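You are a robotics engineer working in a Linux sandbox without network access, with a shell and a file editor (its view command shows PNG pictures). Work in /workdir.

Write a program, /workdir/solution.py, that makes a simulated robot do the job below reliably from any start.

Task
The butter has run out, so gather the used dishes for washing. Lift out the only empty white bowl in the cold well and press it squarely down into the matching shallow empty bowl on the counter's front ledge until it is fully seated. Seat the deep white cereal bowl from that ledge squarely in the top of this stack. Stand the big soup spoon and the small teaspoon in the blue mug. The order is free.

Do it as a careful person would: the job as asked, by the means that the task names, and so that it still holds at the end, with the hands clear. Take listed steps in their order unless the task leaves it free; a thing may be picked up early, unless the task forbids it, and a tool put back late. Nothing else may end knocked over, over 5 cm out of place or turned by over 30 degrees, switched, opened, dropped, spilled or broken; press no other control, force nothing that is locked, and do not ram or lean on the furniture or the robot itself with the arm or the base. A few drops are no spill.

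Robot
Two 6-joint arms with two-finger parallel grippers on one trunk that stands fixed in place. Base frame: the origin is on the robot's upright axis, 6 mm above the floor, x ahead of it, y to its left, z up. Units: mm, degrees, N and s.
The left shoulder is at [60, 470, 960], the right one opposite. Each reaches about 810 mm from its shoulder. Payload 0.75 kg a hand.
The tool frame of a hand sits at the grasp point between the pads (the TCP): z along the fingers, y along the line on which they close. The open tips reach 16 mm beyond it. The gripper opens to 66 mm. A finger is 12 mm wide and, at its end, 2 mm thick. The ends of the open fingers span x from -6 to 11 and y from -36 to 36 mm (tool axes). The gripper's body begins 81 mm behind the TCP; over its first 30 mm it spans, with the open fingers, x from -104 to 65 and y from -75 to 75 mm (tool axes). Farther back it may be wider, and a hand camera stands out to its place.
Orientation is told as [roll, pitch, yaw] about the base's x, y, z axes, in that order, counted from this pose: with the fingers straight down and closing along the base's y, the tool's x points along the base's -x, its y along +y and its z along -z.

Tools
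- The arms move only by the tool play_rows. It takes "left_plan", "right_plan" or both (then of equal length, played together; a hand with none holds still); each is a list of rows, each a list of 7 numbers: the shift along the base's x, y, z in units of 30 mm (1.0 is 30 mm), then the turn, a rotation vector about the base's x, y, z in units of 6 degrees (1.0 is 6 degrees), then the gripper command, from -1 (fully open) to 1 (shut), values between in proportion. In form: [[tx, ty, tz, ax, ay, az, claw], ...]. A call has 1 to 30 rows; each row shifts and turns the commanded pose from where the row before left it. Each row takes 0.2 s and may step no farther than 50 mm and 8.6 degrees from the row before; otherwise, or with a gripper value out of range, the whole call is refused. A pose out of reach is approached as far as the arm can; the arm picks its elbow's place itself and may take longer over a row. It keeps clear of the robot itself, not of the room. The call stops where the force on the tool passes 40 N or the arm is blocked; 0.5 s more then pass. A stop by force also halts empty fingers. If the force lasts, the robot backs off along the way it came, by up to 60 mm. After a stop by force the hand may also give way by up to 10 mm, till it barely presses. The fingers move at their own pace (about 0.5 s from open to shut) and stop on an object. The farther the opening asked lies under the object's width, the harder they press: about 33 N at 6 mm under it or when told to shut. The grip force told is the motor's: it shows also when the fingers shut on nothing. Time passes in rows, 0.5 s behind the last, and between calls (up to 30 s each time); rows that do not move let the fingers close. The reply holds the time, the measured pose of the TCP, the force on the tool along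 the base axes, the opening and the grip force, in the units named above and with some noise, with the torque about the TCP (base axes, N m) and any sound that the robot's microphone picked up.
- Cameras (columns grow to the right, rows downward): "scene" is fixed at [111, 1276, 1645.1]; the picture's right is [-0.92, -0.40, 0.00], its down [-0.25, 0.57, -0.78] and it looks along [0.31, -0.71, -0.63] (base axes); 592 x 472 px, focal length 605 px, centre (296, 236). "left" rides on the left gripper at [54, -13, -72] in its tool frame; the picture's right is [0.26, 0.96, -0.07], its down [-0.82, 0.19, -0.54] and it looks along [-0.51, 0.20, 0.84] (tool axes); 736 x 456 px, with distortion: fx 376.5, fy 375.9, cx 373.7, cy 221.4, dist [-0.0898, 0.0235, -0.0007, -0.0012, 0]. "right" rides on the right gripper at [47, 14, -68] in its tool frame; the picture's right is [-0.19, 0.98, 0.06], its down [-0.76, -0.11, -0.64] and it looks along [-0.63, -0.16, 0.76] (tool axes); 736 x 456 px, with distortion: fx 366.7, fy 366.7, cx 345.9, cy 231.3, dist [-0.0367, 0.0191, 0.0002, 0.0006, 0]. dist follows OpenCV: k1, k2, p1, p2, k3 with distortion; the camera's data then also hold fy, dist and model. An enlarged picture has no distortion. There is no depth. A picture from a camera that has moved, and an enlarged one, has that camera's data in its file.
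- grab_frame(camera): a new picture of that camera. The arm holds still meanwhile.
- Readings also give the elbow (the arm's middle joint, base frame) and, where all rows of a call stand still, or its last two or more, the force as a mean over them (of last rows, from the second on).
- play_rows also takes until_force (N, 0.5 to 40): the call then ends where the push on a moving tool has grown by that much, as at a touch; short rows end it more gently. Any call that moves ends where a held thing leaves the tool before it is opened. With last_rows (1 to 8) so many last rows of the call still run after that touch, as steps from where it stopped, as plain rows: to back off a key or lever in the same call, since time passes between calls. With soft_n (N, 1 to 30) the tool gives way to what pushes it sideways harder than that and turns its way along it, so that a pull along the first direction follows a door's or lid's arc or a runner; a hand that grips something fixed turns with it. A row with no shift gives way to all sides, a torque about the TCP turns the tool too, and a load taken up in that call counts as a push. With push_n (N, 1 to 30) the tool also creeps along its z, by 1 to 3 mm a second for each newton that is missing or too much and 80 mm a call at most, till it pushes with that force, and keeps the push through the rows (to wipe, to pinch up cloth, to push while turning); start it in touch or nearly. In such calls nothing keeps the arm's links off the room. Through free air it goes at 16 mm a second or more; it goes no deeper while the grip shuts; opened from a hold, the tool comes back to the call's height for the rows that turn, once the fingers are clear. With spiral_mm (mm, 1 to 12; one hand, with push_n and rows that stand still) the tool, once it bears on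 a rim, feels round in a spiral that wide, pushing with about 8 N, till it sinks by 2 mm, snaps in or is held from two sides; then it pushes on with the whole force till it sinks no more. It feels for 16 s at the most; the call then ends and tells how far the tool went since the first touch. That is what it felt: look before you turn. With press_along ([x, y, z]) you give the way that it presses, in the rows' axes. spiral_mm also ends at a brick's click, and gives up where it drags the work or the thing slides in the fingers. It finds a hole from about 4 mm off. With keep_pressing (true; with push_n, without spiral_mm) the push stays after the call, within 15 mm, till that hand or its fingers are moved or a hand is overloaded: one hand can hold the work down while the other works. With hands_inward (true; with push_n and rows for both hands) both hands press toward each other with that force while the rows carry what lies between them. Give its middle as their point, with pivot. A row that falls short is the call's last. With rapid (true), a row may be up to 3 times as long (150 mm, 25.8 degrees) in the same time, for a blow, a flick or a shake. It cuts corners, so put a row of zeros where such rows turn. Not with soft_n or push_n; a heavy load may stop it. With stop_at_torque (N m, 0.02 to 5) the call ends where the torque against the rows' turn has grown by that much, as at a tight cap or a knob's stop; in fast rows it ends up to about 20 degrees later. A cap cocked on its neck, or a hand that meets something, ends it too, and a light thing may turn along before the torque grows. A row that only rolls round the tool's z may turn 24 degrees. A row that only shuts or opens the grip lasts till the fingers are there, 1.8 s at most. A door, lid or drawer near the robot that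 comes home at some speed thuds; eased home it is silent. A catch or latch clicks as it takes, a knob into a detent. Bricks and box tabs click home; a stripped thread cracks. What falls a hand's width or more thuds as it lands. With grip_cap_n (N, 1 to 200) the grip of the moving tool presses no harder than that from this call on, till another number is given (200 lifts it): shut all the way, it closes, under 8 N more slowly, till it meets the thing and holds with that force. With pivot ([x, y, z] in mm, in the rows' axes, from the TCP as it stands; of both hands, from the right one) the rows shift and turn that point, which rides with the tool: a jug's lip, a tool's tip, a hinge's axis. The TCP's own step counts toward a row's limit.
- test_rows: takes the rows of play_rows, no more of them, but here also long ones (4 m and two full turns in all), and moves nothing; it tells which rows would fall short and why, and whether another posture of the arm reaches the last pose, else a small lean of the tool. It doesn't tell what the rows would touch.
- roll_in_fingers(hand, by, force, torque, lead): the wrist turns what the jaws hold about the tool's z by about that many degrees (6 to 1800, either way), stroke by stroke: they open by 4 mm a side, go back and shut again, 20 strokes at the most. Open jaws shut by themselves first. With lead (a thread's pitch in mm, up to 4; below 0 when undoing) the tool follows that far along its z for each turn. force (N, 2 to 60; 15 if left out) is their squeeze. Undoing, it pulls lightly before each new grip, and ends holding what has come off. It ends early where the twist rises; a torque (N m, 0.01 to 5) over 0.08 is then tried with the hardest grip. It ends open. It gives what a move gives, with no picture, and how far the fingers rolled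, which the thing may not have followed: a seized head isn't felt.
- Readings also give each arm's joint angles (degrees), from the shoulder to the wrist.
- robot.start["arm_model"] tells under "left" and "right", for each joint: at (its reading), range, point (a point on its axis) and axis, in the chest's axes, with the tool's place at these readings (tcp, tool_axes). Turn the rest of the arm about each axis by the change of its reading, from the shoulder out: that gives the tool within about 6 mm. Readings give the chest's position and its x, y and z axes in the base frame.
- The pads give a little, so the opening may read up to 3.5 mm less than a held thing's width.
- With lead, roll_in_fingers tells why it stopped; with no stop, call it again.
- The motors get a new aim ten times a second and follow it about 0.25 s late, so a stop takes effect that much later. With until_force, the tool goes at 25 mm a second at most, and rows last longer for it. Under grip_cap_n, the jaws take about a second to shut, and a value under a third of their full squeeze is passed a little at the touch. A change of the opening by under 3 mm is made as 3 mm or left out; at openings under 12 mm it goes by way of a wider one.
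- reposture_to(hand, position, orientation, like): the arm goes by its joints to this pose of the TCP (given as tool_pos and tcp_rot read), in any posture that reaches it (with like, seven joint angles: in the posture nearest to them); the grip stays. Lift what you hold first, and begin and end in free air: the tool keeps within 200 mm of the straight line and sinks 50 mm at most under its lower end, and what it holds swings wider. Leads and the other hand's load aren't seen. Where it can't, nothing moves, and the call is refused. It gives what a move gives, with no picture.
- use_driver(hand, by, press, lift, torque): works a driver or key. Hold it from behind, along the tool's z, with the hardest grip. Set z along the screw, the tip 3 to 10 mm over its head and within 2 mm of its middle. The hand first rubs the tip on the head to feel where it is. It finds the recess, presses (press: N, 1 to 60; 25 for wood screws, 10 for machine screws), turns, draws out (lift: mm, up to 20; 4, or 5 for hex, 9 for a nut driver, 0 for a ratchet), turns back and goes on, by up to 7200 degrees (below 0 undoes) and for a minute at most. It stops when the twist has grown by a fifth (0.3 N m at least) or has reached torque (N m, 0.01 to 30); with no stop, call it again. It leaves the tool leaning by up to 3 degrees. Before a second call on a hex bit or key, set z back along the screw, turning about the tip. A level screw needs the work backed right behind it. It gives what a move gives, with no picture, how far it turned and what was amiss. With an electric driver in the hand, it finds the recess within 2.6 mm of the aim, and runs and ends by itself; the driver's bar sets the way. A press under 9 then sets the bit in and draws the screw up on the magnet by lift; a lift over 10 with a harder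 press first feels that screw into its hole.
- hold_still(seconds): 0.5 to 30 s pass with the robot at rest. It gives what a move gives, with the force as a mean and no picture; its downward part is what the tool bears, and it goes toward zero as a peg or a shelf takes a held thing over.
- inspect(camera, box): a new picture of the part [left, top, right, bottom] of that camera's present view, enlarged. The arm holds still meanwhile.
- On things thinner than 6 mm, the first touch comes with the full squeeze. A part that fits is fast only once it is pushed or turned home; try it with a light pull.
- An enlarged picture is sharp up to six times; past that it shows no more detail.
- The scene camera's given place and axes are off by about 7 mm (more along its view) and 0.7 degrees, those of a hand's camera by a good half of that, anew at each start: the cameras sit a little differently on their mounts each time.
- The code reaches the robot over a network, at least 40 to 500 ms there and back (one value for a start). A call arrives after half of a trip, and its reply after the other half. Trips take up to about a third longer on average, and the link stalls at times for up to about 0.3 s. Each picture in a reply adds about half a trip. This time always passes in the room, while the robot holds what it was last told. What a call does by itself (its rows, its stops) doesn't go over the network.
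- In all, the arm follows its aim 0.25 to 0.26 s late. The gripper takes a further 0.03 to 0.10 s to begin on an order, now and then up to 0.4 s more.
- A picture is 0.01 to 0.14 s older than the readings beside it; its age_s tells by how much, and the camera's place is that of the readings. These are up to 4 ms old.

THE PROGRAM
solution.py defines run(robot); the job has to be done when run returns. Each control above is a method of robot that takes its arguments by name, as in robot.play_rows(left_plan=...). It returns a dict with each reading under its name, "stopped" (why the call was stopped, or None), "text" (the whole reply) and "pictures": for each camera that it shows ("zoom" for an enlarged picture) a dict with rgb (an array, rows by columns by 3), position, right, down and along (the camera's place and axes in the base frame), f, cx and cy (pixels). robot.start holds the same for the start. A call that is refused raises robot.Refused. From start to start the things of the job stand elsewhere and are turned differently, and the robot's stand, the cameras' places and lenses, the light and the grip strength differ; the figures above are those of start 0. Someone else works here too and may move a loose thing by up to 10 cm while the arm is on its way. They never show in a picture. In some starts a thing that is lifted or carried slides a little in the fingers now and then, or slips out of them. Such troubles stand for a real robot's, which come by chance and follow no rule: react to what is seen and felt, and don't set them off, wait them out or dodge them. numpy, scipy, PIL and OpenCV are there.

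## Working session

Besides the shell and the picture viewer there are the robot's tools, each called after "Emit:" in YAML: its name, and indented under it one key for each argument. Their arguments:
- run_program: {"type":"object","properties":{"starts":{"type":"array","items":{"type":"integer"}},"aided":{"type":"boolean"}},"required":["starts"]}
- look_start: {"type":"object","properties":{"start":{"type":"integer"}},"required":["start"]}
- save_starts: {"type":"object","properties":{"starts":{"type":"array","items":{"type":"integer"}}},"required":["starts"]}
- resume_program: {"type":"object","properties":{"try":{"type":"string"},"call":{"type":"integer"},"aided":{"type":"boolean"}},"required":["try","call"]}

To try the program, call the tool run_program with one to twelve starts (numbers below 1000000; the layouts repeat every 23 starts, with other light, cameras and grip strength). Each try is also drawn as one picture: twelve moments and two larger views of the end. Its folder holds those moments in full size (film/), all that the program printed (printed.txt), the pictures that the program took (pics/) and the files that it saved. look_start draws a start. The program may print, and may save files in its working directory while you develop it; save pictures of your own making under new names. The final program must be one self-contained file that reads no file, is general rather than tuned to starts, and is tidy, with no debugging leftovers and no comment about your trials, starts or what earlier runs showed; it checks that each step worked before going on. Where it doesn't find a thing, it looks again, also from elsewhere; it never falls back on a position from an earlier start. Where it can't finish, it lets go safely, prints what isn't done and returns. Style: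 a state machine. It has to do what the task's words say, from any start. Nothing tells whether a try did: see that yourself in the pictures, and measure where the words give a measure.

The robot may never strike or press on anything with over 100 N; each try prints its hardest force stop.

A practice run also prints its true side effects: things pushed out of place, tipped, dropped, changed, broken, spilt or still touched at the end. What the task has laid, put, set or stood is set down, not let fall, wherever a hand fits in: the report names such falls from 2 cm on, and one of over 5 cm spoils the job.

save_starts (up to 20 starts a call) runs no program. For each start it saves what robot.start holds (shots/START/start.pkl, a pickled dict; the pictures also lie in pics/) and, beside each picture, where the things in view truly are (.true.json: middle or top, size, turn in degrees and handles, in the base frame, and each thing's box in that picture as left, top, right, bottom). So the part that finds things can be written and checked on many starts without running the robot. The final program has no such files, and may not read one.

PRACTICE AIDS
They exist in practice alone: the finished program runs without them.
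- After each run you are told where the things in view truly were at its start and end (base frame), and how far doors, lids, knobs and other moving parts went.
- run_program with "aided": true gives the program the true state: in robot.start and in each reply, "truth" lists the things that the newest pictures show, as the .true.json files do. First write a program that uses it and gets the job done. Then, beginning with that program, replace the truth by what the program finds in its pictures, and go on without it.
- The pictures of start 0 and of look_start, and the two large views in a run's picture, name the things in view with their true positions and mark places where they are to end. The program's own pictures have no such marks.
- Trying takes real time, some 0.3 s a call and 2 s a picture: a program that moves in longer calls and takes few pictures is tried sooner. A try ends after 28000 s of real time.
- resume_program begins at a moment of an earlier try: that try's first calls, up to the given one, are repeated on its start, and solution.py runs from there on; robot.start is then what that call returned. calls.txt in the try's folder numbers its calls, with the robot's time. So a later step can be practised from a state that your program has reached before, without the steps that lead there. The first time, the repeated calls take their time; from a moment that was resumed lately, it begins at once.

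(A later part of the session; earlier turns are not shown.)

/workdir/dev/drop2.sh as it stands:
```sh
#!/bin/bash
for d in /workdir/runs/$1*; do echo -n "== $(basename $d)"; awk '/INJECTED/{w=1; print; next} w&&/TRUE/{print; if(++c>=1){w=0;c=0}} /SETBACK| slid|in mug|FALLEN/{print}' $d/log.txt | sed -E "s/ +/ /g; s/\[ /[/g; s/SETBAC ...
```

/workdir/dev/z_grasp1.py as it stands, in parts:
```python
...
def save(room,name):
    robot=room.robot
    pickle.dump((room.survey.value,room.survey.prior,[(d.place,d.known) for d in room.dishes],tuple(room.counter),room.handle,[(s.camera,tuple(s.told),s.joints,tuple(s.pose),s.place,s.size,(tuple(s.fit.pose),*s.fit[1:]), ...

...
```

Emit:
run_program:
  starts: [92,93,97,98,99,102,107,109]
  aided: true

```text
start 92: the program ran to its end; ended at 282 s after 170 calls; force stops 0; side effects: none; picture: runs/070_start92/film.png
truly, at the start (base frame, mm): butter bowl middle [557.0, 789.0, 785.0], turned -49.0 degrees; spare bowl top [418.0, 620.0, 900.0], turned -54.0 degrees; cereal bowl middle [319.0, 795.0, 928.0], turned 67.0 degrees; butter bowl top [557.0, 789.0, 766.0], turned -49.0 degrees; soup spoon middle [385.0, 460.0, 903.0], turned 122.0 degrees; teaspoon middle [684.0, 271.0, 901.0], turned 113.0 degrees; mug middle [523.0, 513.0, 941.0], turned -17.0 degrees; spare bowl middle [418.0, 620.0, 919.0], turned -54.0 degrees; fridge switch middle [425.0, 352.0, 786.0], turned to 10.0 degrees (shut -10.0, open 10.0); fridge thermostat middle [474.0, 282.0, 784.0], turned to -25.0 degrees (shut -75.0, open 75.0)
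truly, at the end (base frame, mm): butter bowl middle [557.0, 789.0, 785.0], turned -49.0 degrees; spare bowl top [418.0, 620.0, 900.0], turned -54.0 degrees; cereal bowl middle [319.0, 795.0, 928.0], turned 67.0 degrees; butter bowl top [557.0, 789.0, 766.0], turned -49.0 degrees; soup spoon middle [527.0, 530.0, 973.0], turned -147.0 degrees; teaspoon middle [507.0, 537.0, 961.0], turned -44.0 degrees; spare bowl middle [418.0, 620.0, 919.0], turned -54.0 degrees; mug middle [523.0, 513.0, 941.0], turned -17.0 degrees
truly, parts that move: fridge switch turns from -10 (shut) to 10 (open) degrees: 10 at the start, 10 to 10 on the way, 10 at the end; fridge thermostat turns from -75 (shut) to 75 (open) degrees: -25 at the start, -25 to -25 on the way, -25 at the end; kitchen scale tare button slides from 0 (shut) to 2 (open) mm: -0 at the start, -0 to -0 on the way, -0 at the end
Setback: the left hand has lost its hold
Setback: the left hand has lost its hold
All done.

start 93: the program ran to its end; ended at 215 s after 127 calls; force stops 0; side effects: guest cutlery soup spoon8 was dropped, not set down; picture: runs/070_start93/film.png
truly, at the start (base frame, mm): butter bowl middle [605.0, -306.0, 783.0], turned -96.0 degrees; spare bowl top [375.0, -329.0, 899.0], turned -101.0 degrees; cereal bowl middle [416.0, -141.0, 927.0], turned -106.0 degrees; butter bowl top [605.0, -306.0, 765.0], turned -96.0 degrees; soup spoon middle [343.0, -773.0, 902.0], turned -156.0 degrees; mug top [394.0, -615.0, 900.0], turned 66.0 degrees; teaspoon middle [287.0, -593.0, 900.0], turned -133.0 degrees; side plate middle [429.0, 376.0, 933.0], turned -100.0 degrees; side plate middle [429.0, 376.0, 927.0], turned -105.0 degrees; side plate middle [429.0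, 376.0, 915.0], turned -93.0 degrees; spare bowl middle [375.0, -329.0, 917.0], turned -101.0 degrees; side plate middle [429.0, 377.0, 909.0], turned -99.0 degrees; side plate middle [429.0, 376.0, 903.0], turned -113.0 degrees; mug middle [402.0, -599.0, 940.0], turned 66.0 degrees; side plate middle [687.0, 464.0, 903.0], turned -95.0 degrees; plate cupboard drawer middle [516.0, 419.0, 772.0], slid to 0.0 (shut 0.0, open 475.0)
truly, at the end (base frame, mm): butter bowl middle [605.0, -306.0, 783.0], turned -96.0 degrees; spare bowl top [375.0, -329.0, 899.0], turned -101.0 degrees; cereal bowl middle [416.0, -141.0, 927.0], turned -106.0 degrees; butter bowl top [605.0, -306.0, 765.0], turned -96.0 degrees; soup spoon middle [443.0, -564.0, 969.0], turned -131.0 degrees; mug top [394.0, -615.0, 900.0], turned 66.0 degrees; teaspoon middle [421.0, -614.0, 967.0], turned 140.0 degrees; side plate middle [429.0, 376.0, 933.0], turned -100.0 degrees; mug middle [401.0, -599.0, 940.0], turned 66.0 degrees; side plate middle [429.0, 376.0, 927.0], turned -105.0 degrees; spare bowl middle [375.0, -329.0, 917.0], turned -101.0 degrees; side plate middle [429.0, 376.0, 915.0], turned -93.0 degrees; side plate middle [429.0, 377.0, 909.0], turned -99.0 degrees; side plate middle [429.0, 376.0, 903.0], turned -113.0 degrees; foil lid middle [549.0, -499.0, 820.0], its own corners [[521.0, -500.0, 822.0], [556.0, -528.0, 829.0], [578.0, -497.0, 818.0], [543.0, -472.0, 812.0]], 100% lying open; foil lid middle [573.0, -458.0, 824.0], its own corners [[548.0, -457.0, 809.0], [562.0, -475.0, 848.0], [597.0, -459.0, 839.0], [582.0, -443.0, 802.0]], 64% lying open
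truly, parts that move: plate cupboard drawer slides from 0 (shut) to 475 (open) mm: 0 at the start, 0 to 0 on the way, 0 at the end; cold well thermostat turns from -75 (shut) to 75 (open) degrees: -25 at the start, -25 to -25 on the way, -25 at the end; fridge thermostat turns from -75 (shut) to 75 (open) degrees: -25 at the start, -25 to -25 on the way, -25 at the end; kitchen scale tare button slides from 0 (shut) to 2 (open) mm: -0 at the start, -0 to -0 on the way, -0 at the end
Setback: the right hand has lost its hold
Setback: the right hand has lost its hold
All done.

start 97: the program ran to its end; ended at 278 s after 142 calls; force stops 1, the hardest at 40 N; side effects: none; picture: runs/070_start97/film.png
truly, at the start (base frame, mm): butter bowl middle [709.0, 300.0, 784.0], turned -91.0 degrees; spare bowl top [496.0, 231.0, 899.0], turned -85.0 degrees; cereal bowl middle [478.0, 411.0, 927.0], turned 97.0 degrees; butter bowl top [709.0, 300.0, 765.0], turned -91.0 degrees; soup spoon middle [447.0, -198.0, 902.0], turned -95.0 degrees; mug top [567.0, 3.0, 900.0], turned 57.0 degrees; teaspoon middle [409.0, -19.0, 900.0], turned 128.0 degrees; spare bowl middle [496.0, 231.0, 918.0], turned -85.0 degrees; fridge thermostat middle [344.0, -68.0, 783.0], turned to -25.0 degrees (shut -75.0, open 75.0); fridge switch middle [344.0, 18.0, 785.0], turned to 10.0 degrees (shut -10.0, open 10.0); mug middle [577.0, 18.0, 940.0], turned 57.0 degrees; cold well thermostat middle [300.0, 451.0, 783.0], turned to -25.0 degrees (shut -75.0, open 75.0); cooling switch middle [300.0, 536.0, 785.0], turned to 10.0 degrees (shut -10.0, open 10.0); canopy light switch middle [294.0, 611.0, 785.0], turned to 10.0 degrees (shut -10.0, open 10.0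)
truly, at the end (base frame, mm): butter bowl middle [709.0, 300.0, 784.0], turned -91.0 degrees; spare bowl top [496.0, 231.0, 899.0], turned -85.0 degrees; cereal bowl middle [478.0, 411.0, 927.0], turned 97.0 degrees; butter bowl top [709.0, 300.0, 765.0], turned -91.0 degrees; soup spoon middle [517.0, -6.0, 902.0], turned -97.0 degrees; teaspoon middle [582.0, 23.0, 965.0], turned -118.0 degrees; spare bowl middle [496.0, 231.0, 918.0], turned -85.0 degrees; kitchen scale tare button middle [659.0, -438.0, 912.0], slid to -0.0 (shut 0.0, open 2.0)
truly, parts that move: fridge thermostat turns from -75 (shut) to 75 (open) degrees: -25 at the start, -25 to -25 on the way, -25 at the end; fridge switch turns from -10 (shut) to 10 (open) degrees: 10 at the start, 10 to 10 on the way, 10 at the end; cold well thermostat turns from -75 (shut) to 75 (open) degrees: -25 at the start, -25 to -25 on the way, -25 at the end; cooling switch turns from -10 (shut) to 10 (open) degrees: 10 at the start, 10 to 10 on the way, 10 at the end; canopy light switch turns from -10 (shut) to 10 (open) degrees: 10 at the start, 10 to 10 on the way, 10 at the end; kitchen scale tare button slides from 0 (shut) to 2 (open) mm: -0 at the start, -0 to -0 on the way, -0 at the end
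Setback: the right hand has lost its hold
Setback: the right hand has lost its hold
Setback: the soup spoon can't be taken where it lies
Setback: the soup spoon can't be taken where it lies
Setback: the soup spoon can't be taken where it lies
Setback: the soup spoon can't be taken where it lies
Setback: the soup spoon can't be taken where it lies
Setback: the soup spoon can't be taken where it lies
Setback: the soup spoon can't be taken where it lies
Setback: the soup spoon can't be taken where it lies
Setback: the soup spoon can't be taken where it lies
Setback: the soup spoon can't be taken where it lies
Setback: the soup spoon can't be taken where it lies
Not done: soup spoon

start 98: the program ran to its end; ended at 231 s after 137 calls; force stops 0; side effects: none; picture: runs/070_start98/film.png
truly, at the start (base frame, mm): butter bowl middle [630.0, -377.0, 781.0], turned -93.0 degrees; spare bowl top [450.0, -391.0, 896.0], turned 177.0 degrees; cereal bowl middle [454.0, -211.0, 924.0], turned 170.0 degrees; butter bowl top [630.0, -377.0, 762.0], turned -93.0 degrees; soup spoon middle [299.0, -456.0, 899.0], turned 79.0 degrees; mug top [412.0, -619.0, 897.0], turned -40.0 degrees; teaspoon middle [378.0, -809.0, 897.0], turned 0.0 degrees; side plate middle [397.0, 255.0, 931.0], turned -127.0 degrees; side plate middle [397.0, 255.0, 925.0], turned -132.0 degrees; side plate middle [397.0, 255.0, 919.0], turned -120.0 degrees; side plate middle [397.0, 255.0, 912.0], turned -120.0 degrees; spare bowl middle [450.0, -391.0, 915.0], turned 177.0 degrees; side plate middle [397.0, 255.0, 906.0], turned -126.0 degrees; side plate middle [397.0, 255.0, 900.0], turned -140.0 degrees; mug middle [426.0, -630.0, 938.0], turned -40.0 degrees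; cold well thermostat middle [265.0, -165.0, 780.0], turned to -25.0 degrees (shut -75.0, open 75.0)
truly, at the end (base frame, mm): butter bowl middle [630.0, -377.0, 781.0], turned -93.0 degrees; spare bowl top [450.0, -391.0, 896.0], turned 177.0 degrees; cereal bowl middle [454.0, -211.0, 924.0], turned 170.0 degrees; butter bowl top [630.0, -377.0, 762.0], turned -93.0 degrees; soup spoon middle [422.0, -640.0, 970.0], turned 110.0 degrees; teaspoon middle [405.0, -646.0, 965.0], turned 71.0 degrees; mug middle [426.0, -630.0, 938.0], turned -39.0 degrees; spare bowl middle [450.0, -391.0, 915.0], turned 177.0 degrees; side plate middle [397.0, 255.0, 931.0], turned -127.0 degrees; side plate middle [397.0, 255.0, 925.0], turned -132.0 degrees; side plate middle [397.0, 255.0, 919.0], turned -120.0 degrees; side plate middle [397.0, 255.0, 912.0], turned -120.0 degrees; side plate middle [397.0, 255.0, 906.0], turned -126.0 degrees; side plate middle [397.0, 255.0, 900.0], turned -140.0 degrees; foil lid middle [569.0, -567.0, 818.0], its own corners [[540.0, -569.0, 819.0], [576.0, -596.0, 827.0], [597.0, -565.0, 816.0], [562.0, -540.0, 810.0]], 100% lying open; foil lid middle [592.0, -527.0, 822.0], its own corners [[568.0, -526.0, 806.0], [581.0, -543.0, 846.0], [616.0, -528.0, 837.0], [602.0, -511.0, 799.0]], 65% lying open
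truly, parts that move: cold well thermostat turns from -75 (shut) to 75 (open) degrees: -25 at the start, -25 to -25 on the way, -25 at the end; kitchen scale tare button slides from 0 (shut) to 2 (open) mm: -0 at the start, -0 to -0 on the way, -0 at the end; fridge thermostat turns from -75 (shut) to 75 (open) degrees: -25 at the start, -25 to -25 on the way, -25 at the end
Setback: the right hand has lost its hold
Setback: the right hand has lost its hold
All done.

start 99: the program ran to its end; ended at 341 s after 182 calls; force stops 0; side effects: none; picture: runs/070_start99/film.png
truly, at the start (base frame, mm): butter bowl middle [617.0, -295.0, 798.0], turned -94.0 degrees; spare bowl top [460.0, -340.0, 913.0], turned -15.0 degrees; cereal bowl middle [455.0, -135.0, 941.0], turned -128.0 degrees; butter bowl top [617.0, -295.0, 779.0], turned -94.0 degrees; soup spoon middle [256.0, -448.0, 917.0], turned 93.0 degrees; mug top [413.0, -517.0, 914.0], turned -74.0 degrees; teaspoon middle [352.0, -819.0, 914.0], turned 141.0 degrees; side plate middle [443.0, 364.0, 948.0], turned -156.0 degrees; side plate middle [444.0, 364.0, 942.0], turned -161.0 degrees; side plate middle [443.0, 364.0, 936.0], turned -150.0 degrees; side plate middle [444.0, 364.0, 930.0], turned -149.0 degrees; mug middle [418.0, -534.0, 955.0], turned -74.0 degrees; spare bowl middle [460.0, -340.0, 932.0], turned -15.0 degrees; side plate middle [444.0, 364.0, 924.0], turned -155.0 degrees; side plate middle [443.0, 364.0, 917.0], turned -169.0 degrees; fridge switch middle [229.0, -527.0, 800.0], turned to 10.0 degrees (shut -10.0, open 10.0)
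truly, at the end (base frame, mm): butter bowl middle [617.0, -295.0, 798.0], turned -94.0 degrees; spare bowl top [460.0, -340.0, 913.0], turned -15.0 degrees; cereal bowl middle [455.0, -135.0, 941.0], turned -128.0 degrees; butter bowl top [617.0, -295.0, 779.0], turned -94.0 degrees; soup spoon middle [420.0, -551.0, 997.0], turned 119.0 degrees; mug top [413.0, -517.0, 914.0], turned -74.0 degrees; teaspoon middle [427.0, -495.0, 980.0], turned -129.0 degrees; mug middle [418.0, -534.0, 955.0], turned -74.0 degrees; side plate middle [443.0, 364.0, 948.0], turned -156.0 degrees; side plate middle [444.0, 364.0, 942.0], turned -161.0 degrees; side plate middle [443.0, 364.0, 936.0], turned -150.0 degrees; side plate middle [444.0, 364.0, 930.0], turned -149.0 degrees; side plate middle [444.0, 364.0, 924.0], turned -155.0 degrees; spare bowl middle [460.0, -340.0, 932.0], turned -15.0 degrees; side plate middle [443.0, 364.0, 917.0], turned -169.0 degrees; fridge thermostat middle [216.0, -611.0, 797.0], turned to -25.0 degrees (shut -75.0, open 75.0)
truly, parts that move: fridge switch turns from -10 (shut) to 10 (open) degrees: 10 at the start, 10 to 10 on the way, 10 at the end; plate cupboard drawer slides from 0 (shut) to 475 (open) mm: 0 at the start, 0 to 0 on the way, 0 at the end; kitchen scale tare button slides from 0 (shut) to 2 (open) mm: -0 at the start, -0 to -0 on the way, -0 at the end; fridge thermostat turns from -75 (shut) to 75 (open) degrees: -25 at the start, -25 to -25 on the way, -25 at the end
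Setback: the teaspoon is not seen where it was
Setback: the right hand has lost its hold
Setback: the right hand has lost its hold
Setback: the right hand has lost its hold
Setback: the right hand has lost its hold
All done.

start 102: the program ran to its end; ended at 430 s after 184 calls; force stops 0; side effects: none; picture: runs/070_start102/film.png
truly, at the start (base frame, mm): butter bowl middle [611.0, -325.0, 789.0], turned -96.0 degrees; spare bowl top [402.0, -354.0, 904.0], turned -99.0 degrees; cereal bowl middle [423.0, -171.0, 932.0], turned -127.0 degrees; butter bowl top [611.0, -325.0, 770.0], turned -96.0 degrees; soup spoon middle [416.0, -847.0, 907.0], turned 90.0 degrees; mug top [332.0, -558.0, 905.0], turned -150.0 degrees; teaspoon middle [312.0, -413.0, 905.0], turned -80.0 degrees; spare bowl middle [402.0, -354.0, 923.0], turned -99.0 degrees; mug middle [317.0, -567.0, 945.0], turned -150.0 degrees; side plate middle [374.0, 311.0, 939.0], turned -41.0 degrees; side plate middle [374.0, 311.0, 932.0], turned -46.0 degrees; side plate middle [374.0, 311.0, 926.0], turned -34.0 degrees; side plate middle [374.0, 311.0, 920.0], turned -34.0 degrees; side plate middle [374.0, 311.0, 914.0], turned -40.0 degrees; side plate middle [374.0, 311.0, 908.0], turned -54.0 degrees; foil lid middle [559.0, -514.0, 825.0], its own corners [[530.0, -517.0, 827.0], [566.0, -543.0, 834.0], [587.0, -511.0, 823.0], [551.0, -487.0, 817.0]], 100% lying open
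truly, at the end (base frame, mm): butter bowl middle [611.0, -325.0, 789.0], turned -96.0 degrees; spare bowl top [402.0, -354.0, 904.0], turned -99.0 degrees; cereal bowl middle [423.0, -171.0, 932.0], turned -127.0 degrees; butter bowl top [611.0, -325.0, 770.0], turned -96.0 degrees; soup spoon middle [358.0, -545.0, 989.0], turned -154.0 degrees; mug top [332.0, -558.0, 905.0], turned -150.0 degrees; teaspoon middle [360.0, -554.0, 972.0], turned -172.0 degrees; mug middle [317.0, -567.0, 945.0], turned -150.0 degrees; side plate middle [374.0, 311.0, 939.0], turned -41.0 degrees; spare bowl middle [402.0, -354.0, 923.0], turned -99.0 degrees; side plate middle [374.0, 311.0, 932.0], turned -46.0 degrees; side plate middle [374.0, 311.0, 926.0], turned -34.0 degrees; side plate middle [374.0, 311.0, 920.0], turned -34.0 degrees; side plate middle [374.0, 311.0, 914.0], turned -40.0 degrees; side plate middle [374.0, 311.0, 908.0], turned -54.0 degrees; foil lid middle [559.0, -514.0, 825.0], its own corners [[530.0, -517.0, 827.0], [566.0, -543.0, 834.0], [587.0, -511.0, 823.0], [551.0, -487.0, 817.0]], 100% lying open
truly, parts that move: plate cupboard drawer slides from 0 (shut) to 475 (open) mm: 0 at the start, 0 to 0 on the way, 0 at the end; fridge thermostat turns from -75 (shut) to 75 (open) degrees: -25 at the start, -25 to -25 on the way, -25 at the end; kitchen scale tare button slides from 0 (shut) to 2 (open) mm: -0 at the start, -0 to -0 on the way, -0 at the end
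Setback: the right hand has lost its hold
Setback: the right hand has lost its hold
Setback: the soup spoon is not seen where it was
All done.

start 107: the program ran to its end; ended at 407 s after 210 calls; force stops 4, the hardest at 40 N; side effects: none; picture: runs/070_start107/film.png
truly, at the start (base frame, mm): butter bowl middle [641.0, 255.0, 799.0], turned -82.0 degrees; spare bowl top [461.0, 204.0, 914.0], turned 109.0 degrees; cereal bowl middle [458.0, 387.0, 942.0], turned 112.0 degrees; butter bowl top [641.0, 255.0, 780.0], turned -82.0 degrees; soup spoon middle [396.0, -105.0, 918.0], turned 102.0 degrees; mug top [525.0, -58.0, 915.0], turned -170.0 degrees; teaspoon middle [493.0, -207.0, 915.0], turned -62.0 degrees; spare bowl middle [461.0, 204.0, 933.0], turned 109.0 degrees; mug middle [507.0, -61.0, 956.0], turned -170.0 degrees; fridge switch middle [268.0, -14.0, 801.0], turned to 10.0 degrees (shut -10.0, open 10.0); fridge thermostat middle [263.0, -99.0, 798.0], turned to -25.0 degrees (shut -75.0, open 75.0); cold well thermostat middle [246.0, 420.0, 798.0], turned to -25.0 degrees (shut -75.0, open 75.0); foil lid middle [611.0, 129.0, 834.0], its own corners [[589.0, 148.0, 827.0], [597.0, 103.0, 824.0], [632.0, 111.0, 840.0], [623.0, 154.0, 843.0]], 100% lying open; foil lid middle [613.0, 99.0, 840.0], its own corners [[588.0, 97.0, 825.0], [604.0, 82.0, 864.0], [637.0, 101.0, 855.0], [620.0, 116.0, 818.0]], 64% lying open; foil lid middle [594.0, 56.0, 836.0], its own corners [[566.0, 51.0, 838.0], [605.0, 28.0, 845.0], [623.0, 62.0, 834.0], [585.0, 82.0, 828.0]], 100% lying open; cream cheese portion middle [614.0, 130.0, 826.0], turned -78.0 degrees
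truly, at the end (base frame, mm): butter bowl middle [641.0, 255.0, 799.0], turned -82.0 degrees; spare bowl top [461.0, 204.0, 914.0], turned 109.0 degrees; cereal bowl middle [458.0, 387.0, 942.0], turned 112.0 degrees; butter bowl top [641.0, 255.0, 780.0], turned -82.0 degrees; soup spoon middle [548.0, -52.0, 988.0], turned -156.0 degrees; mug top [525.0, -58.0, 915.0], turned -170.0 degrees; teaspoon middle [539.0, -33.0, 983.0], turned -118.0 degrees; spare bowl middle [461.0, 204.0, 933.0], turned 109.0 degrees
truly, parts that move: fridge switch turns from -10 (shut) to 10 (open) degrees: 10 at the start, 10 to 10 on the way, 10 at the end; fridge thermostat turns from -75 (shut) to 75 (open) degrees: -25 at the start, -25 to -25 on the way, -25 at the end; cold well thermostat turns from -75 (shut) to 75 (open) degrees: -25 at the start, -25 to -25 on the way, -25 at the end; glass cupboard drawer slides from 0 (shut) to 475 (open) mm: 0 at the start, 0 to 0 on the way, 0 at the end
Setback: the right hand has lost its hold
Setback: the right hand has lost its hold
Setback: the right hand has lost its hold
Setback: the right hand has lost its hold
All done.

start 109: the program ran to its end; ended at 394 s after 208 calls; force stops 0; side effects: none; picture: runs/070_start109/film.png
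truly, at the start (base frame, mm): butter bowl middle [663.0, 396.0, 794.0], turned -96.0 degrees; spare bowl top [416.0, 372.0, 909.0], turned -9.0 degrees; cereal bowl middle [477.0, 547.0, 937.0], turned 137.0 degrees; butter bowl top [663.0, 396.0, 775.0], turned -96.0 degrees; soup spoon middle [335.0, -31.0, 912.0], turned 78.0 degrees; mug top [477.0, 128.0, 910.0], turned -5.0 degrees; teaspoon middle [335.0, 184.0, 910.0], turned -75.0 degrees; spare bowl middle [416.0, 372.0, 928.0], turned -9.0 degrees; kitchen scale tare button middle [557.0, -423.0, 922.0], slid to -0.0 (shut 0.0, open 2.0); cold well thermostat middle [282.0, 594.0, 793.0], turned to -25.0 degrees (shut -75.0, open 75.0); mug middle [567.0, -686.0, 950.0], turned -113.0 degrees; kitchen scale middle [606.0, -333.0, 912.0], turned -61.0 degrees; cooling switch middle [293.0, 678.0, 795.0], turned to 10.0 degrees (shut -10.0, open 10.0); mug middle [495.0, 126.0, 950.0], turned -5.0 degrees
truly, at the end (base frame, mm): butter bowl middle [663.0, 396.0, 794.0], turned -96.0 degrees; spare bowl top [416.0, 372.0, 909.0], turned -9.0 degrees; cereal bowl middle [477.0, 547.0, 937.0], turned 137.0 degrees; butter bowl top [663.0, 396.0, 775.0], turned -96.0 degrees; soup spoon middle [501.0, 119.0, 983.0], turned 167.0 degrees; mug top [477.0, 128.0, 910.0], turned -5.0 degrees; teaspoon middle [501.0, 138.0, 976.0], turned -156.0 degrees; spare bowl middle [416.0, 372.0, 928.0], turned -9.0 degrees; kitchen scale tare button middle [557.0, -423.0, 922.0], slid to -0.0 (shut 0.0, open 2.0); mug middle [567.0, -686.0, 950.0], turned -113.0 degrees; kitchen scale middle [606.0, -333.0, 912.0], turned -61.0 degrees; mug middle [495.0, 126.0, 950.0], turned -5.0 degrees
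truly, parts that move: kitchen scale tare button slides from 0 (shut) to 2 (open) mm: -0 at the start, -0 to -0 on the way, -0 at the end; cold well thermostat turns from -75 (shut) to 75 (open) degrees: -25 at the start, -25 to -25 on the way, -25 at the end; cooling switch turns from -10 (shut) to 10 (open) degrees: 10 at the start, 10 to 10 on the way, 10 at the end; glass cupboard drawer slides from 0 (shut) to 475 (open) mm: 0 at the start, 0 to 0 on the way, 0 at the end; fridge thermostat turns from -75 (shut) to 75 (open) degrees: -25 at the start, -25 to -25 on the way, -25 at the end; fridge switch turns from -10 (shut) to 10 (open) degrees: 10 at the start, 10 to 10 on the way, 10 at the end
Setback: the left hand has lost its hold
Setback: the left hand has lost its hold
Setback: the right hand has lost its hold
All done.
```

```bash
cd /workdir && cp solution_067.py solution.py && dev/drop2.sh 070 | sed -E "s/(left|right) hand has lost its hold'\)/LOST/g; s/INJECTED //"
```

```text
== 070_start102
 DROP teaspoon in shift_spoon at [330.1 -445.4 1029.8] low 114;LOST; TRUE teaspoon [321, -464, 906] yaw -17 tilt 176; slid 0.47 along 3 pitch 2 ERR 8 -20; in mug True teaspoon;
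 DROP soup spoon in view_spoon at [415.5 -809.4 1055.1] low 134;LOST; TRUE soup spoon [466, -758, 913] yaw -24 tilt 167; in mug False ;soup spoon is not seen where it was'); slid 0.44 along 21 pitch 6 ERR -3 -12; in mug True soup spoon;
== 070_start107
 DROP teaspoon in view_spoon at [395. -125.7 1027.9] low 55;LOST; TRUE soup spoon [394, -105, 918] yaw 102 tilt 13;LOST; slid 0.40 along 0 pitch 0 ERR 2 -20; in mug True teaspoon;LOST;
 DROP soup spoon in take_spoon at [415.1 -214.6 951.2] low 35;LOST; TRUE soup spoon [416, -178, 1053] yaw 173 tilt 74; slid 0.57 along -3 pitch 0 ERR 4 1; in mug True soup spoon;
== 070_start109
 DROP teaspoon in view_spoon at [345.2 203. 1004.6] low 71;LOST; TRUE teaspoon [356, 244, 910] yaw -100 tilt 0; slid 0.68 along -3 pitch 2 ERR 5 2; in mug True teaspoon;
 DROP soup spoon in view_spoon at [377. -43.4 1031.5] low 75;LOST; TRUE soup spoon [371, -58, 912] yaw 18 tilt 13;LOST; slid 0.66 along 3 pitch 2 ERR 2 1; in mug True soup spoon;
== 070_start92
 DROP teaspoon in take_spoon at [589.3 322.9 936.4] low 37;LOST; TRUE teaspoon [590, 320, 901] yaw 81 tilt 18; slid 0.59 along -3 pitch 2 ERR 6 0; in mug True teaspoon;
 DROP soup spoon in view_spoon at [528.8 392.2 1030.5] low 64;LOST; TRUE soup spoon [612, 423, 903] yaw -170 tilt 13; slid 0.47 along 3 pitch 2 ERR -0 2; in mug True soup spoon;
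== 070_start93
 DROP teaspoon in take_spoon at [272.4 -537.6 910.9] low 9;LOST; TRUE teaspoon [275, -536, 900] yaw -104 tilt 13; slid 0.63 along 15 pitch 0 ERR -9 -21; in mug True teaspoon; slid 0.71 along 3 pitch -2 ERR -0 -2;
 DROP soup spoon in carry_spoon at [393.9 -646.5 1142.4] low 166;LOST; TRUE soup spoon [443, -564, 969] yaw -131 tilt 23; in mug True soup spoon;
== 070_start97
 DROP teaspoon in view_spoon at [381.5 75.6 988.7] low 57;LOST; TRUE teaspoon [384, 66, 900] yaw 51 tilt 18; slid 0.65 along -9 pitch 2 ERR 11 -1; in mug True teaspoon;
 DROP soup spoon in view_spoon at [500.8 -105.1 1030.5] low 55;LOST; TRUE soup spoon [517, -6, 902] yaw -97 tilt 13;soup spoon can't be taken where it lies");soup spoon can't be taken where it lies");soup spoon can't be taken where it lies");soup spoon can't be taken where it lies");soup spoon can't be taken where it lies");soup spoon can't be taken where it lies");soup spoon can't be taken where it lies");soup spoon can't be taken where it lies");soup spoon can't be taken where it lies");soup spoon can't be taken where it lies");soup spoon can't be taken where it lies");
== 070_start98
 DROP teaspoon in view_spoon at [351.3 -771.2 1018.9] low 68;LOST; TRUE teaspoon [292, -817, 898] yaw 7 tilt 176; slid 0.44 along 0 pitch 4 ERR 5 -15; in mug True teaspoon;
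 DROP soup spoon in view_spoon at [340.3 -609.5 1057.3] low 122;LOST; TRUE soup spoon [351, -663, 899] yaw 97 tilt 4; slid 0.41 along -9 pitch 2 ERR 11 -0; in mug True soup spoon;
== 070_start99teaspoon is not seen where it was');
 DROP teaspoon in view_spoon at [339.8 -760.3 1017.9] low 45;LOST; TRUE teaspoon [360, -839, 915] yaw 103 tilt 13; slid 0.70 along 3 pitch 0 ERR -6 -1; in mug True teaspoon;
 DROP soup spoon in view_spoon at [316.3 -583.8 1030.5] low 60;LOST; TRUE soup spoon [347, -651, 917] yaw 100 tilt 4;LOST;LOST; slid 0.71 along 3 pitch 0 ERR -3 -2; in mug True soup spoon;
```

```bash
cd /workdir && for d in 070_start107 070_start109 070_start99 069_start84 069_start96 068_start94; do echo "== $d"; awk '/STATE take_spoon/{buf=""; inj=0} /INJECTED/{inj=1} /GRASP/{g=$0} /TRUE (soup|tea)/{t=$0} /handle|play|STATE view/{buf=buf"\n"$0} /SETBACK.*lost its hold/{if(!inj) print t"\n"g buf}' runs/$d/log.txt | sed -E "s/ +/ /g; s/ q \[.*//; s/ moved.*yaw/ yaw/; s/ z \[.*//; s/\{.*\}/PRESS/; s/ play [0-9]+ . ([0-9]+ (PRESS )?)at \[ ?[-0-9.]+ [-0-9.]+ ([-0-9.]+) ?\].*gap/\1z\3 g/; s/STATE view_spoon.*/VIEW/" | awk '/TRUE/{printf "\n"} {printf "%s;", $0} END{print ""}'; done
```

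```text
== 070_start107

 TRUE teaspoon [359.0, -86.0, 916.0] yaw -87.0 tilt 176; GRASP right 13 clear 5 [ 358.5 -105.2 923.3] fingers [ 0. 0.2 -1. ];25 z1035.9 g 33.9 ;2 z1002. g 33.9 ;2 z968. g 33.9 ; handle True teaspoon err [ 3.5 2.6 -1.6] yaw -2.9;1 z948.8 g 33.9 ;1 z934.1 g 33.9 ;1 z928.7 g 33.9 ;0 PRESS z926.4 g 33.6 ;0 z926.4 g 0.0 ;2 z941.2 g 0.0 SLIP;
 TRUE teaspoon [538.0, -33.0, 983.0] yaw -119.0 tilt 107; GRASP right 60 clear 49 [ 404.7 -145.7 924.6] fingers [ 0.5 0. -0.9];14 z1030.2 g 33.9 ;2 z1004.8 g 33.9 ;2 z970.6 g 33.9 ; handle True soup spoon err [-0.5 -4. -0.4] yaw 0.4;2 z949.3 g 33.9 ;1 z936.1 g 33.9 ;1 z930.4 g 33.9 ;0 PRESS z922.5 g 33.2 ;0 z922.6 g 8.4 ;2 z933.6 g 8.4 ;3 z966.9 g 8.4 ;VIEW;13 z1075.7 g 0.0 SLIP;
== 070_start109

 TRUE soup spoon [371.0, -58.0, 912.0] yaw 18.0 tilt 13; GRASP right 36 clear 82 [361.2 -62.4 925.2] fingers [ 0. 0. -1.];19 z1035.8 g 33.9 ;2 z997.1 g 33.9 ;2 z972.8 g 33.9 ; handle True soup spoon err [-0.2 -0.6 6.1] yaw 0.2;2 z951.5 g 33.9 ;1 z936.8 g 33.9 ;1 z931.1 g 33.9 ;0 PRESS z921.6 g 34.3 ;0 z921.6 g 5.5 ;2 z931.1 g 0.0 SLIP;
== 070_start99

 TRUE soup spoon [347.0, -651.0, 917.0] yaw 100.0 tilt 4; GRASP right 62 clear 46 [ 346. -689.6 925. ] fingers [ 0.5 0. -0.9];20 z1034.5 g 34.0 ;2 z1001.5 g 34.0 ;2 z969.1 g 34.0 ; handle True soup spoon err [-1.1 9. -1.4] yaw -0.5;1 z950.9 g 34.0 ;1 z935.3 g 34.0 ;1 z931.4 g 34.0 ;0 PRESS z925.1 g 33.5 ;0 z925. g 8.5 ;2 z938. g 8.5 ;3 z971. g 0.0 SLIP;
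 TRUE soup spoon [349.0, -660.0, 917.0] yaw 100.0 tilt 0; GRASP right 62 clear 47 [ 347.8 -698.6 925. ] fingers [ 0.5 0. -0.9];20 z1037.9 g 34.0 ;2 z1000.6 g 34.0 ;2 z969.6 g 34.0 ; handle True soup spoon err [-1.2 9.3 -1.3] yaw -0.5;1 z950.5 g 34.0 ;1 z936.8 g 34.0 ;1 z930.9 g 34.0 ;0 PRESS z925.1 g 34.0 ;0 z925.3 g 8.5 ;2 z939. g 8.5 ;3 z970.9 g 0.0 SLIP;
== 069_start84

 TRUE soup spoon [469.0, -80.0, 918.0] yaw 106.0 tilt 17; GRASP right 27 clear 28 [ 488.8 -144.2 931.6] fingers [ 0.4 0. -0.9];19 z1042. g 33.8 ;2 z1001.3 g 33.8 ;2 z976.7 g 33.8 ; handle True soup spoon err [-2.6 -2.2 4.5] yaw -0.7;2 z960.7 g 33.8 ;1 z947.8 g 33.8 ;1 z937.5 g 33.8 ;0 PRESS z928.3 g 33.2 ;0 z928.3 g 10.2 ;2 z938.4 g 10.2 ;3 z975.4 g 0.0 SLIP;
 TRUE teaspoon [537.0, -31.0, 982.0] yaw -109.0 tilt 75; GRASP right 24 clear 21 [ 503.1 -141.3 931.6] fingers [ 0.5 0. -0.9];20 z1040.1 g 34.0 ;2 z1011. g 34.0 ;2 z967.7 g 34.0 ; handle True soup spoon err [-3.8 -1.3 4.2] yaw -0.1;1 z957.2 g 34.0 ;1 z943.1 g 34.0 ;1 z943. g 34.0 ;0 PRESS z928.2 g 34.2 ;0 z928.2 g 10.2 ;2 z938.7 g 10.0 ;3 z966.6 g 0.0 SLIP;
== 069_start96
; GRASP right 44 clear 79 [ 550.5 -200.8 930.2] fingers [ 0. 0. -1.];19 z1039.1 g 33.9 ;2 z1005.4 g 33.9 ;2 z982.2 g 33.9 ; handle True teaspoon err [-5.4 0.9 4.1] yaw 0.0;2 z952. g 33.9 ;1 z934.7 g 33.9 ;1 z936.6 g 33.9 ;0 PRESS z926.8 g 33.9 ;0 z926.7 g 7.0 ;2 z945.9 g 0.0 SLIP;
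== 068_start94
; GRASP right 61 clear 38 [ 324.6 -734.1 916.3] fingers [ 0.5 0. -0.9];20 z1024.4 g 34.0 ;2 z993.7 g 34.0 ;2 z961.3 g 34.0 ; handle True teaspoon err [ 5.3 -1.9 -2.1] yaw -0.8;2 z940.8 g 34.0 ;1 z928.8 g 34.0 ;1 z922. g 34.0 ;0 PRESS z916.5 g 34.4 ;0 z916.7 g 6.7 ;2 z932.5 g 6.7 ;3 z961. g 0.0 SLIP;
```

```bash
cd /workdir && python -c "
from PIL import Image
import glob
fs=[sorted(glob.glob(f'runs/070_start{s}/hang*'),key=lambda f:int(f.split('hang')[1][:-4]))[k] for s,k in ((92,1),(98,1),(107,0))]+[sorted(glob.glob('runs/070_start93/risen*'),key=lambda f:int(f.split('risen')[1][:-4]))[-1]]
ims=[Image.open(f).convert('RGB').resize((840,335)) for f in fs]; w,h=ims[0].size
o=Image.new('RGB',(w*2,h*2))
for i,m in enumerate(ims): o.paste(m,(i%2*w,i//2*h))
o.save('/tmp/m.png')"
```

```text
(no output)
```

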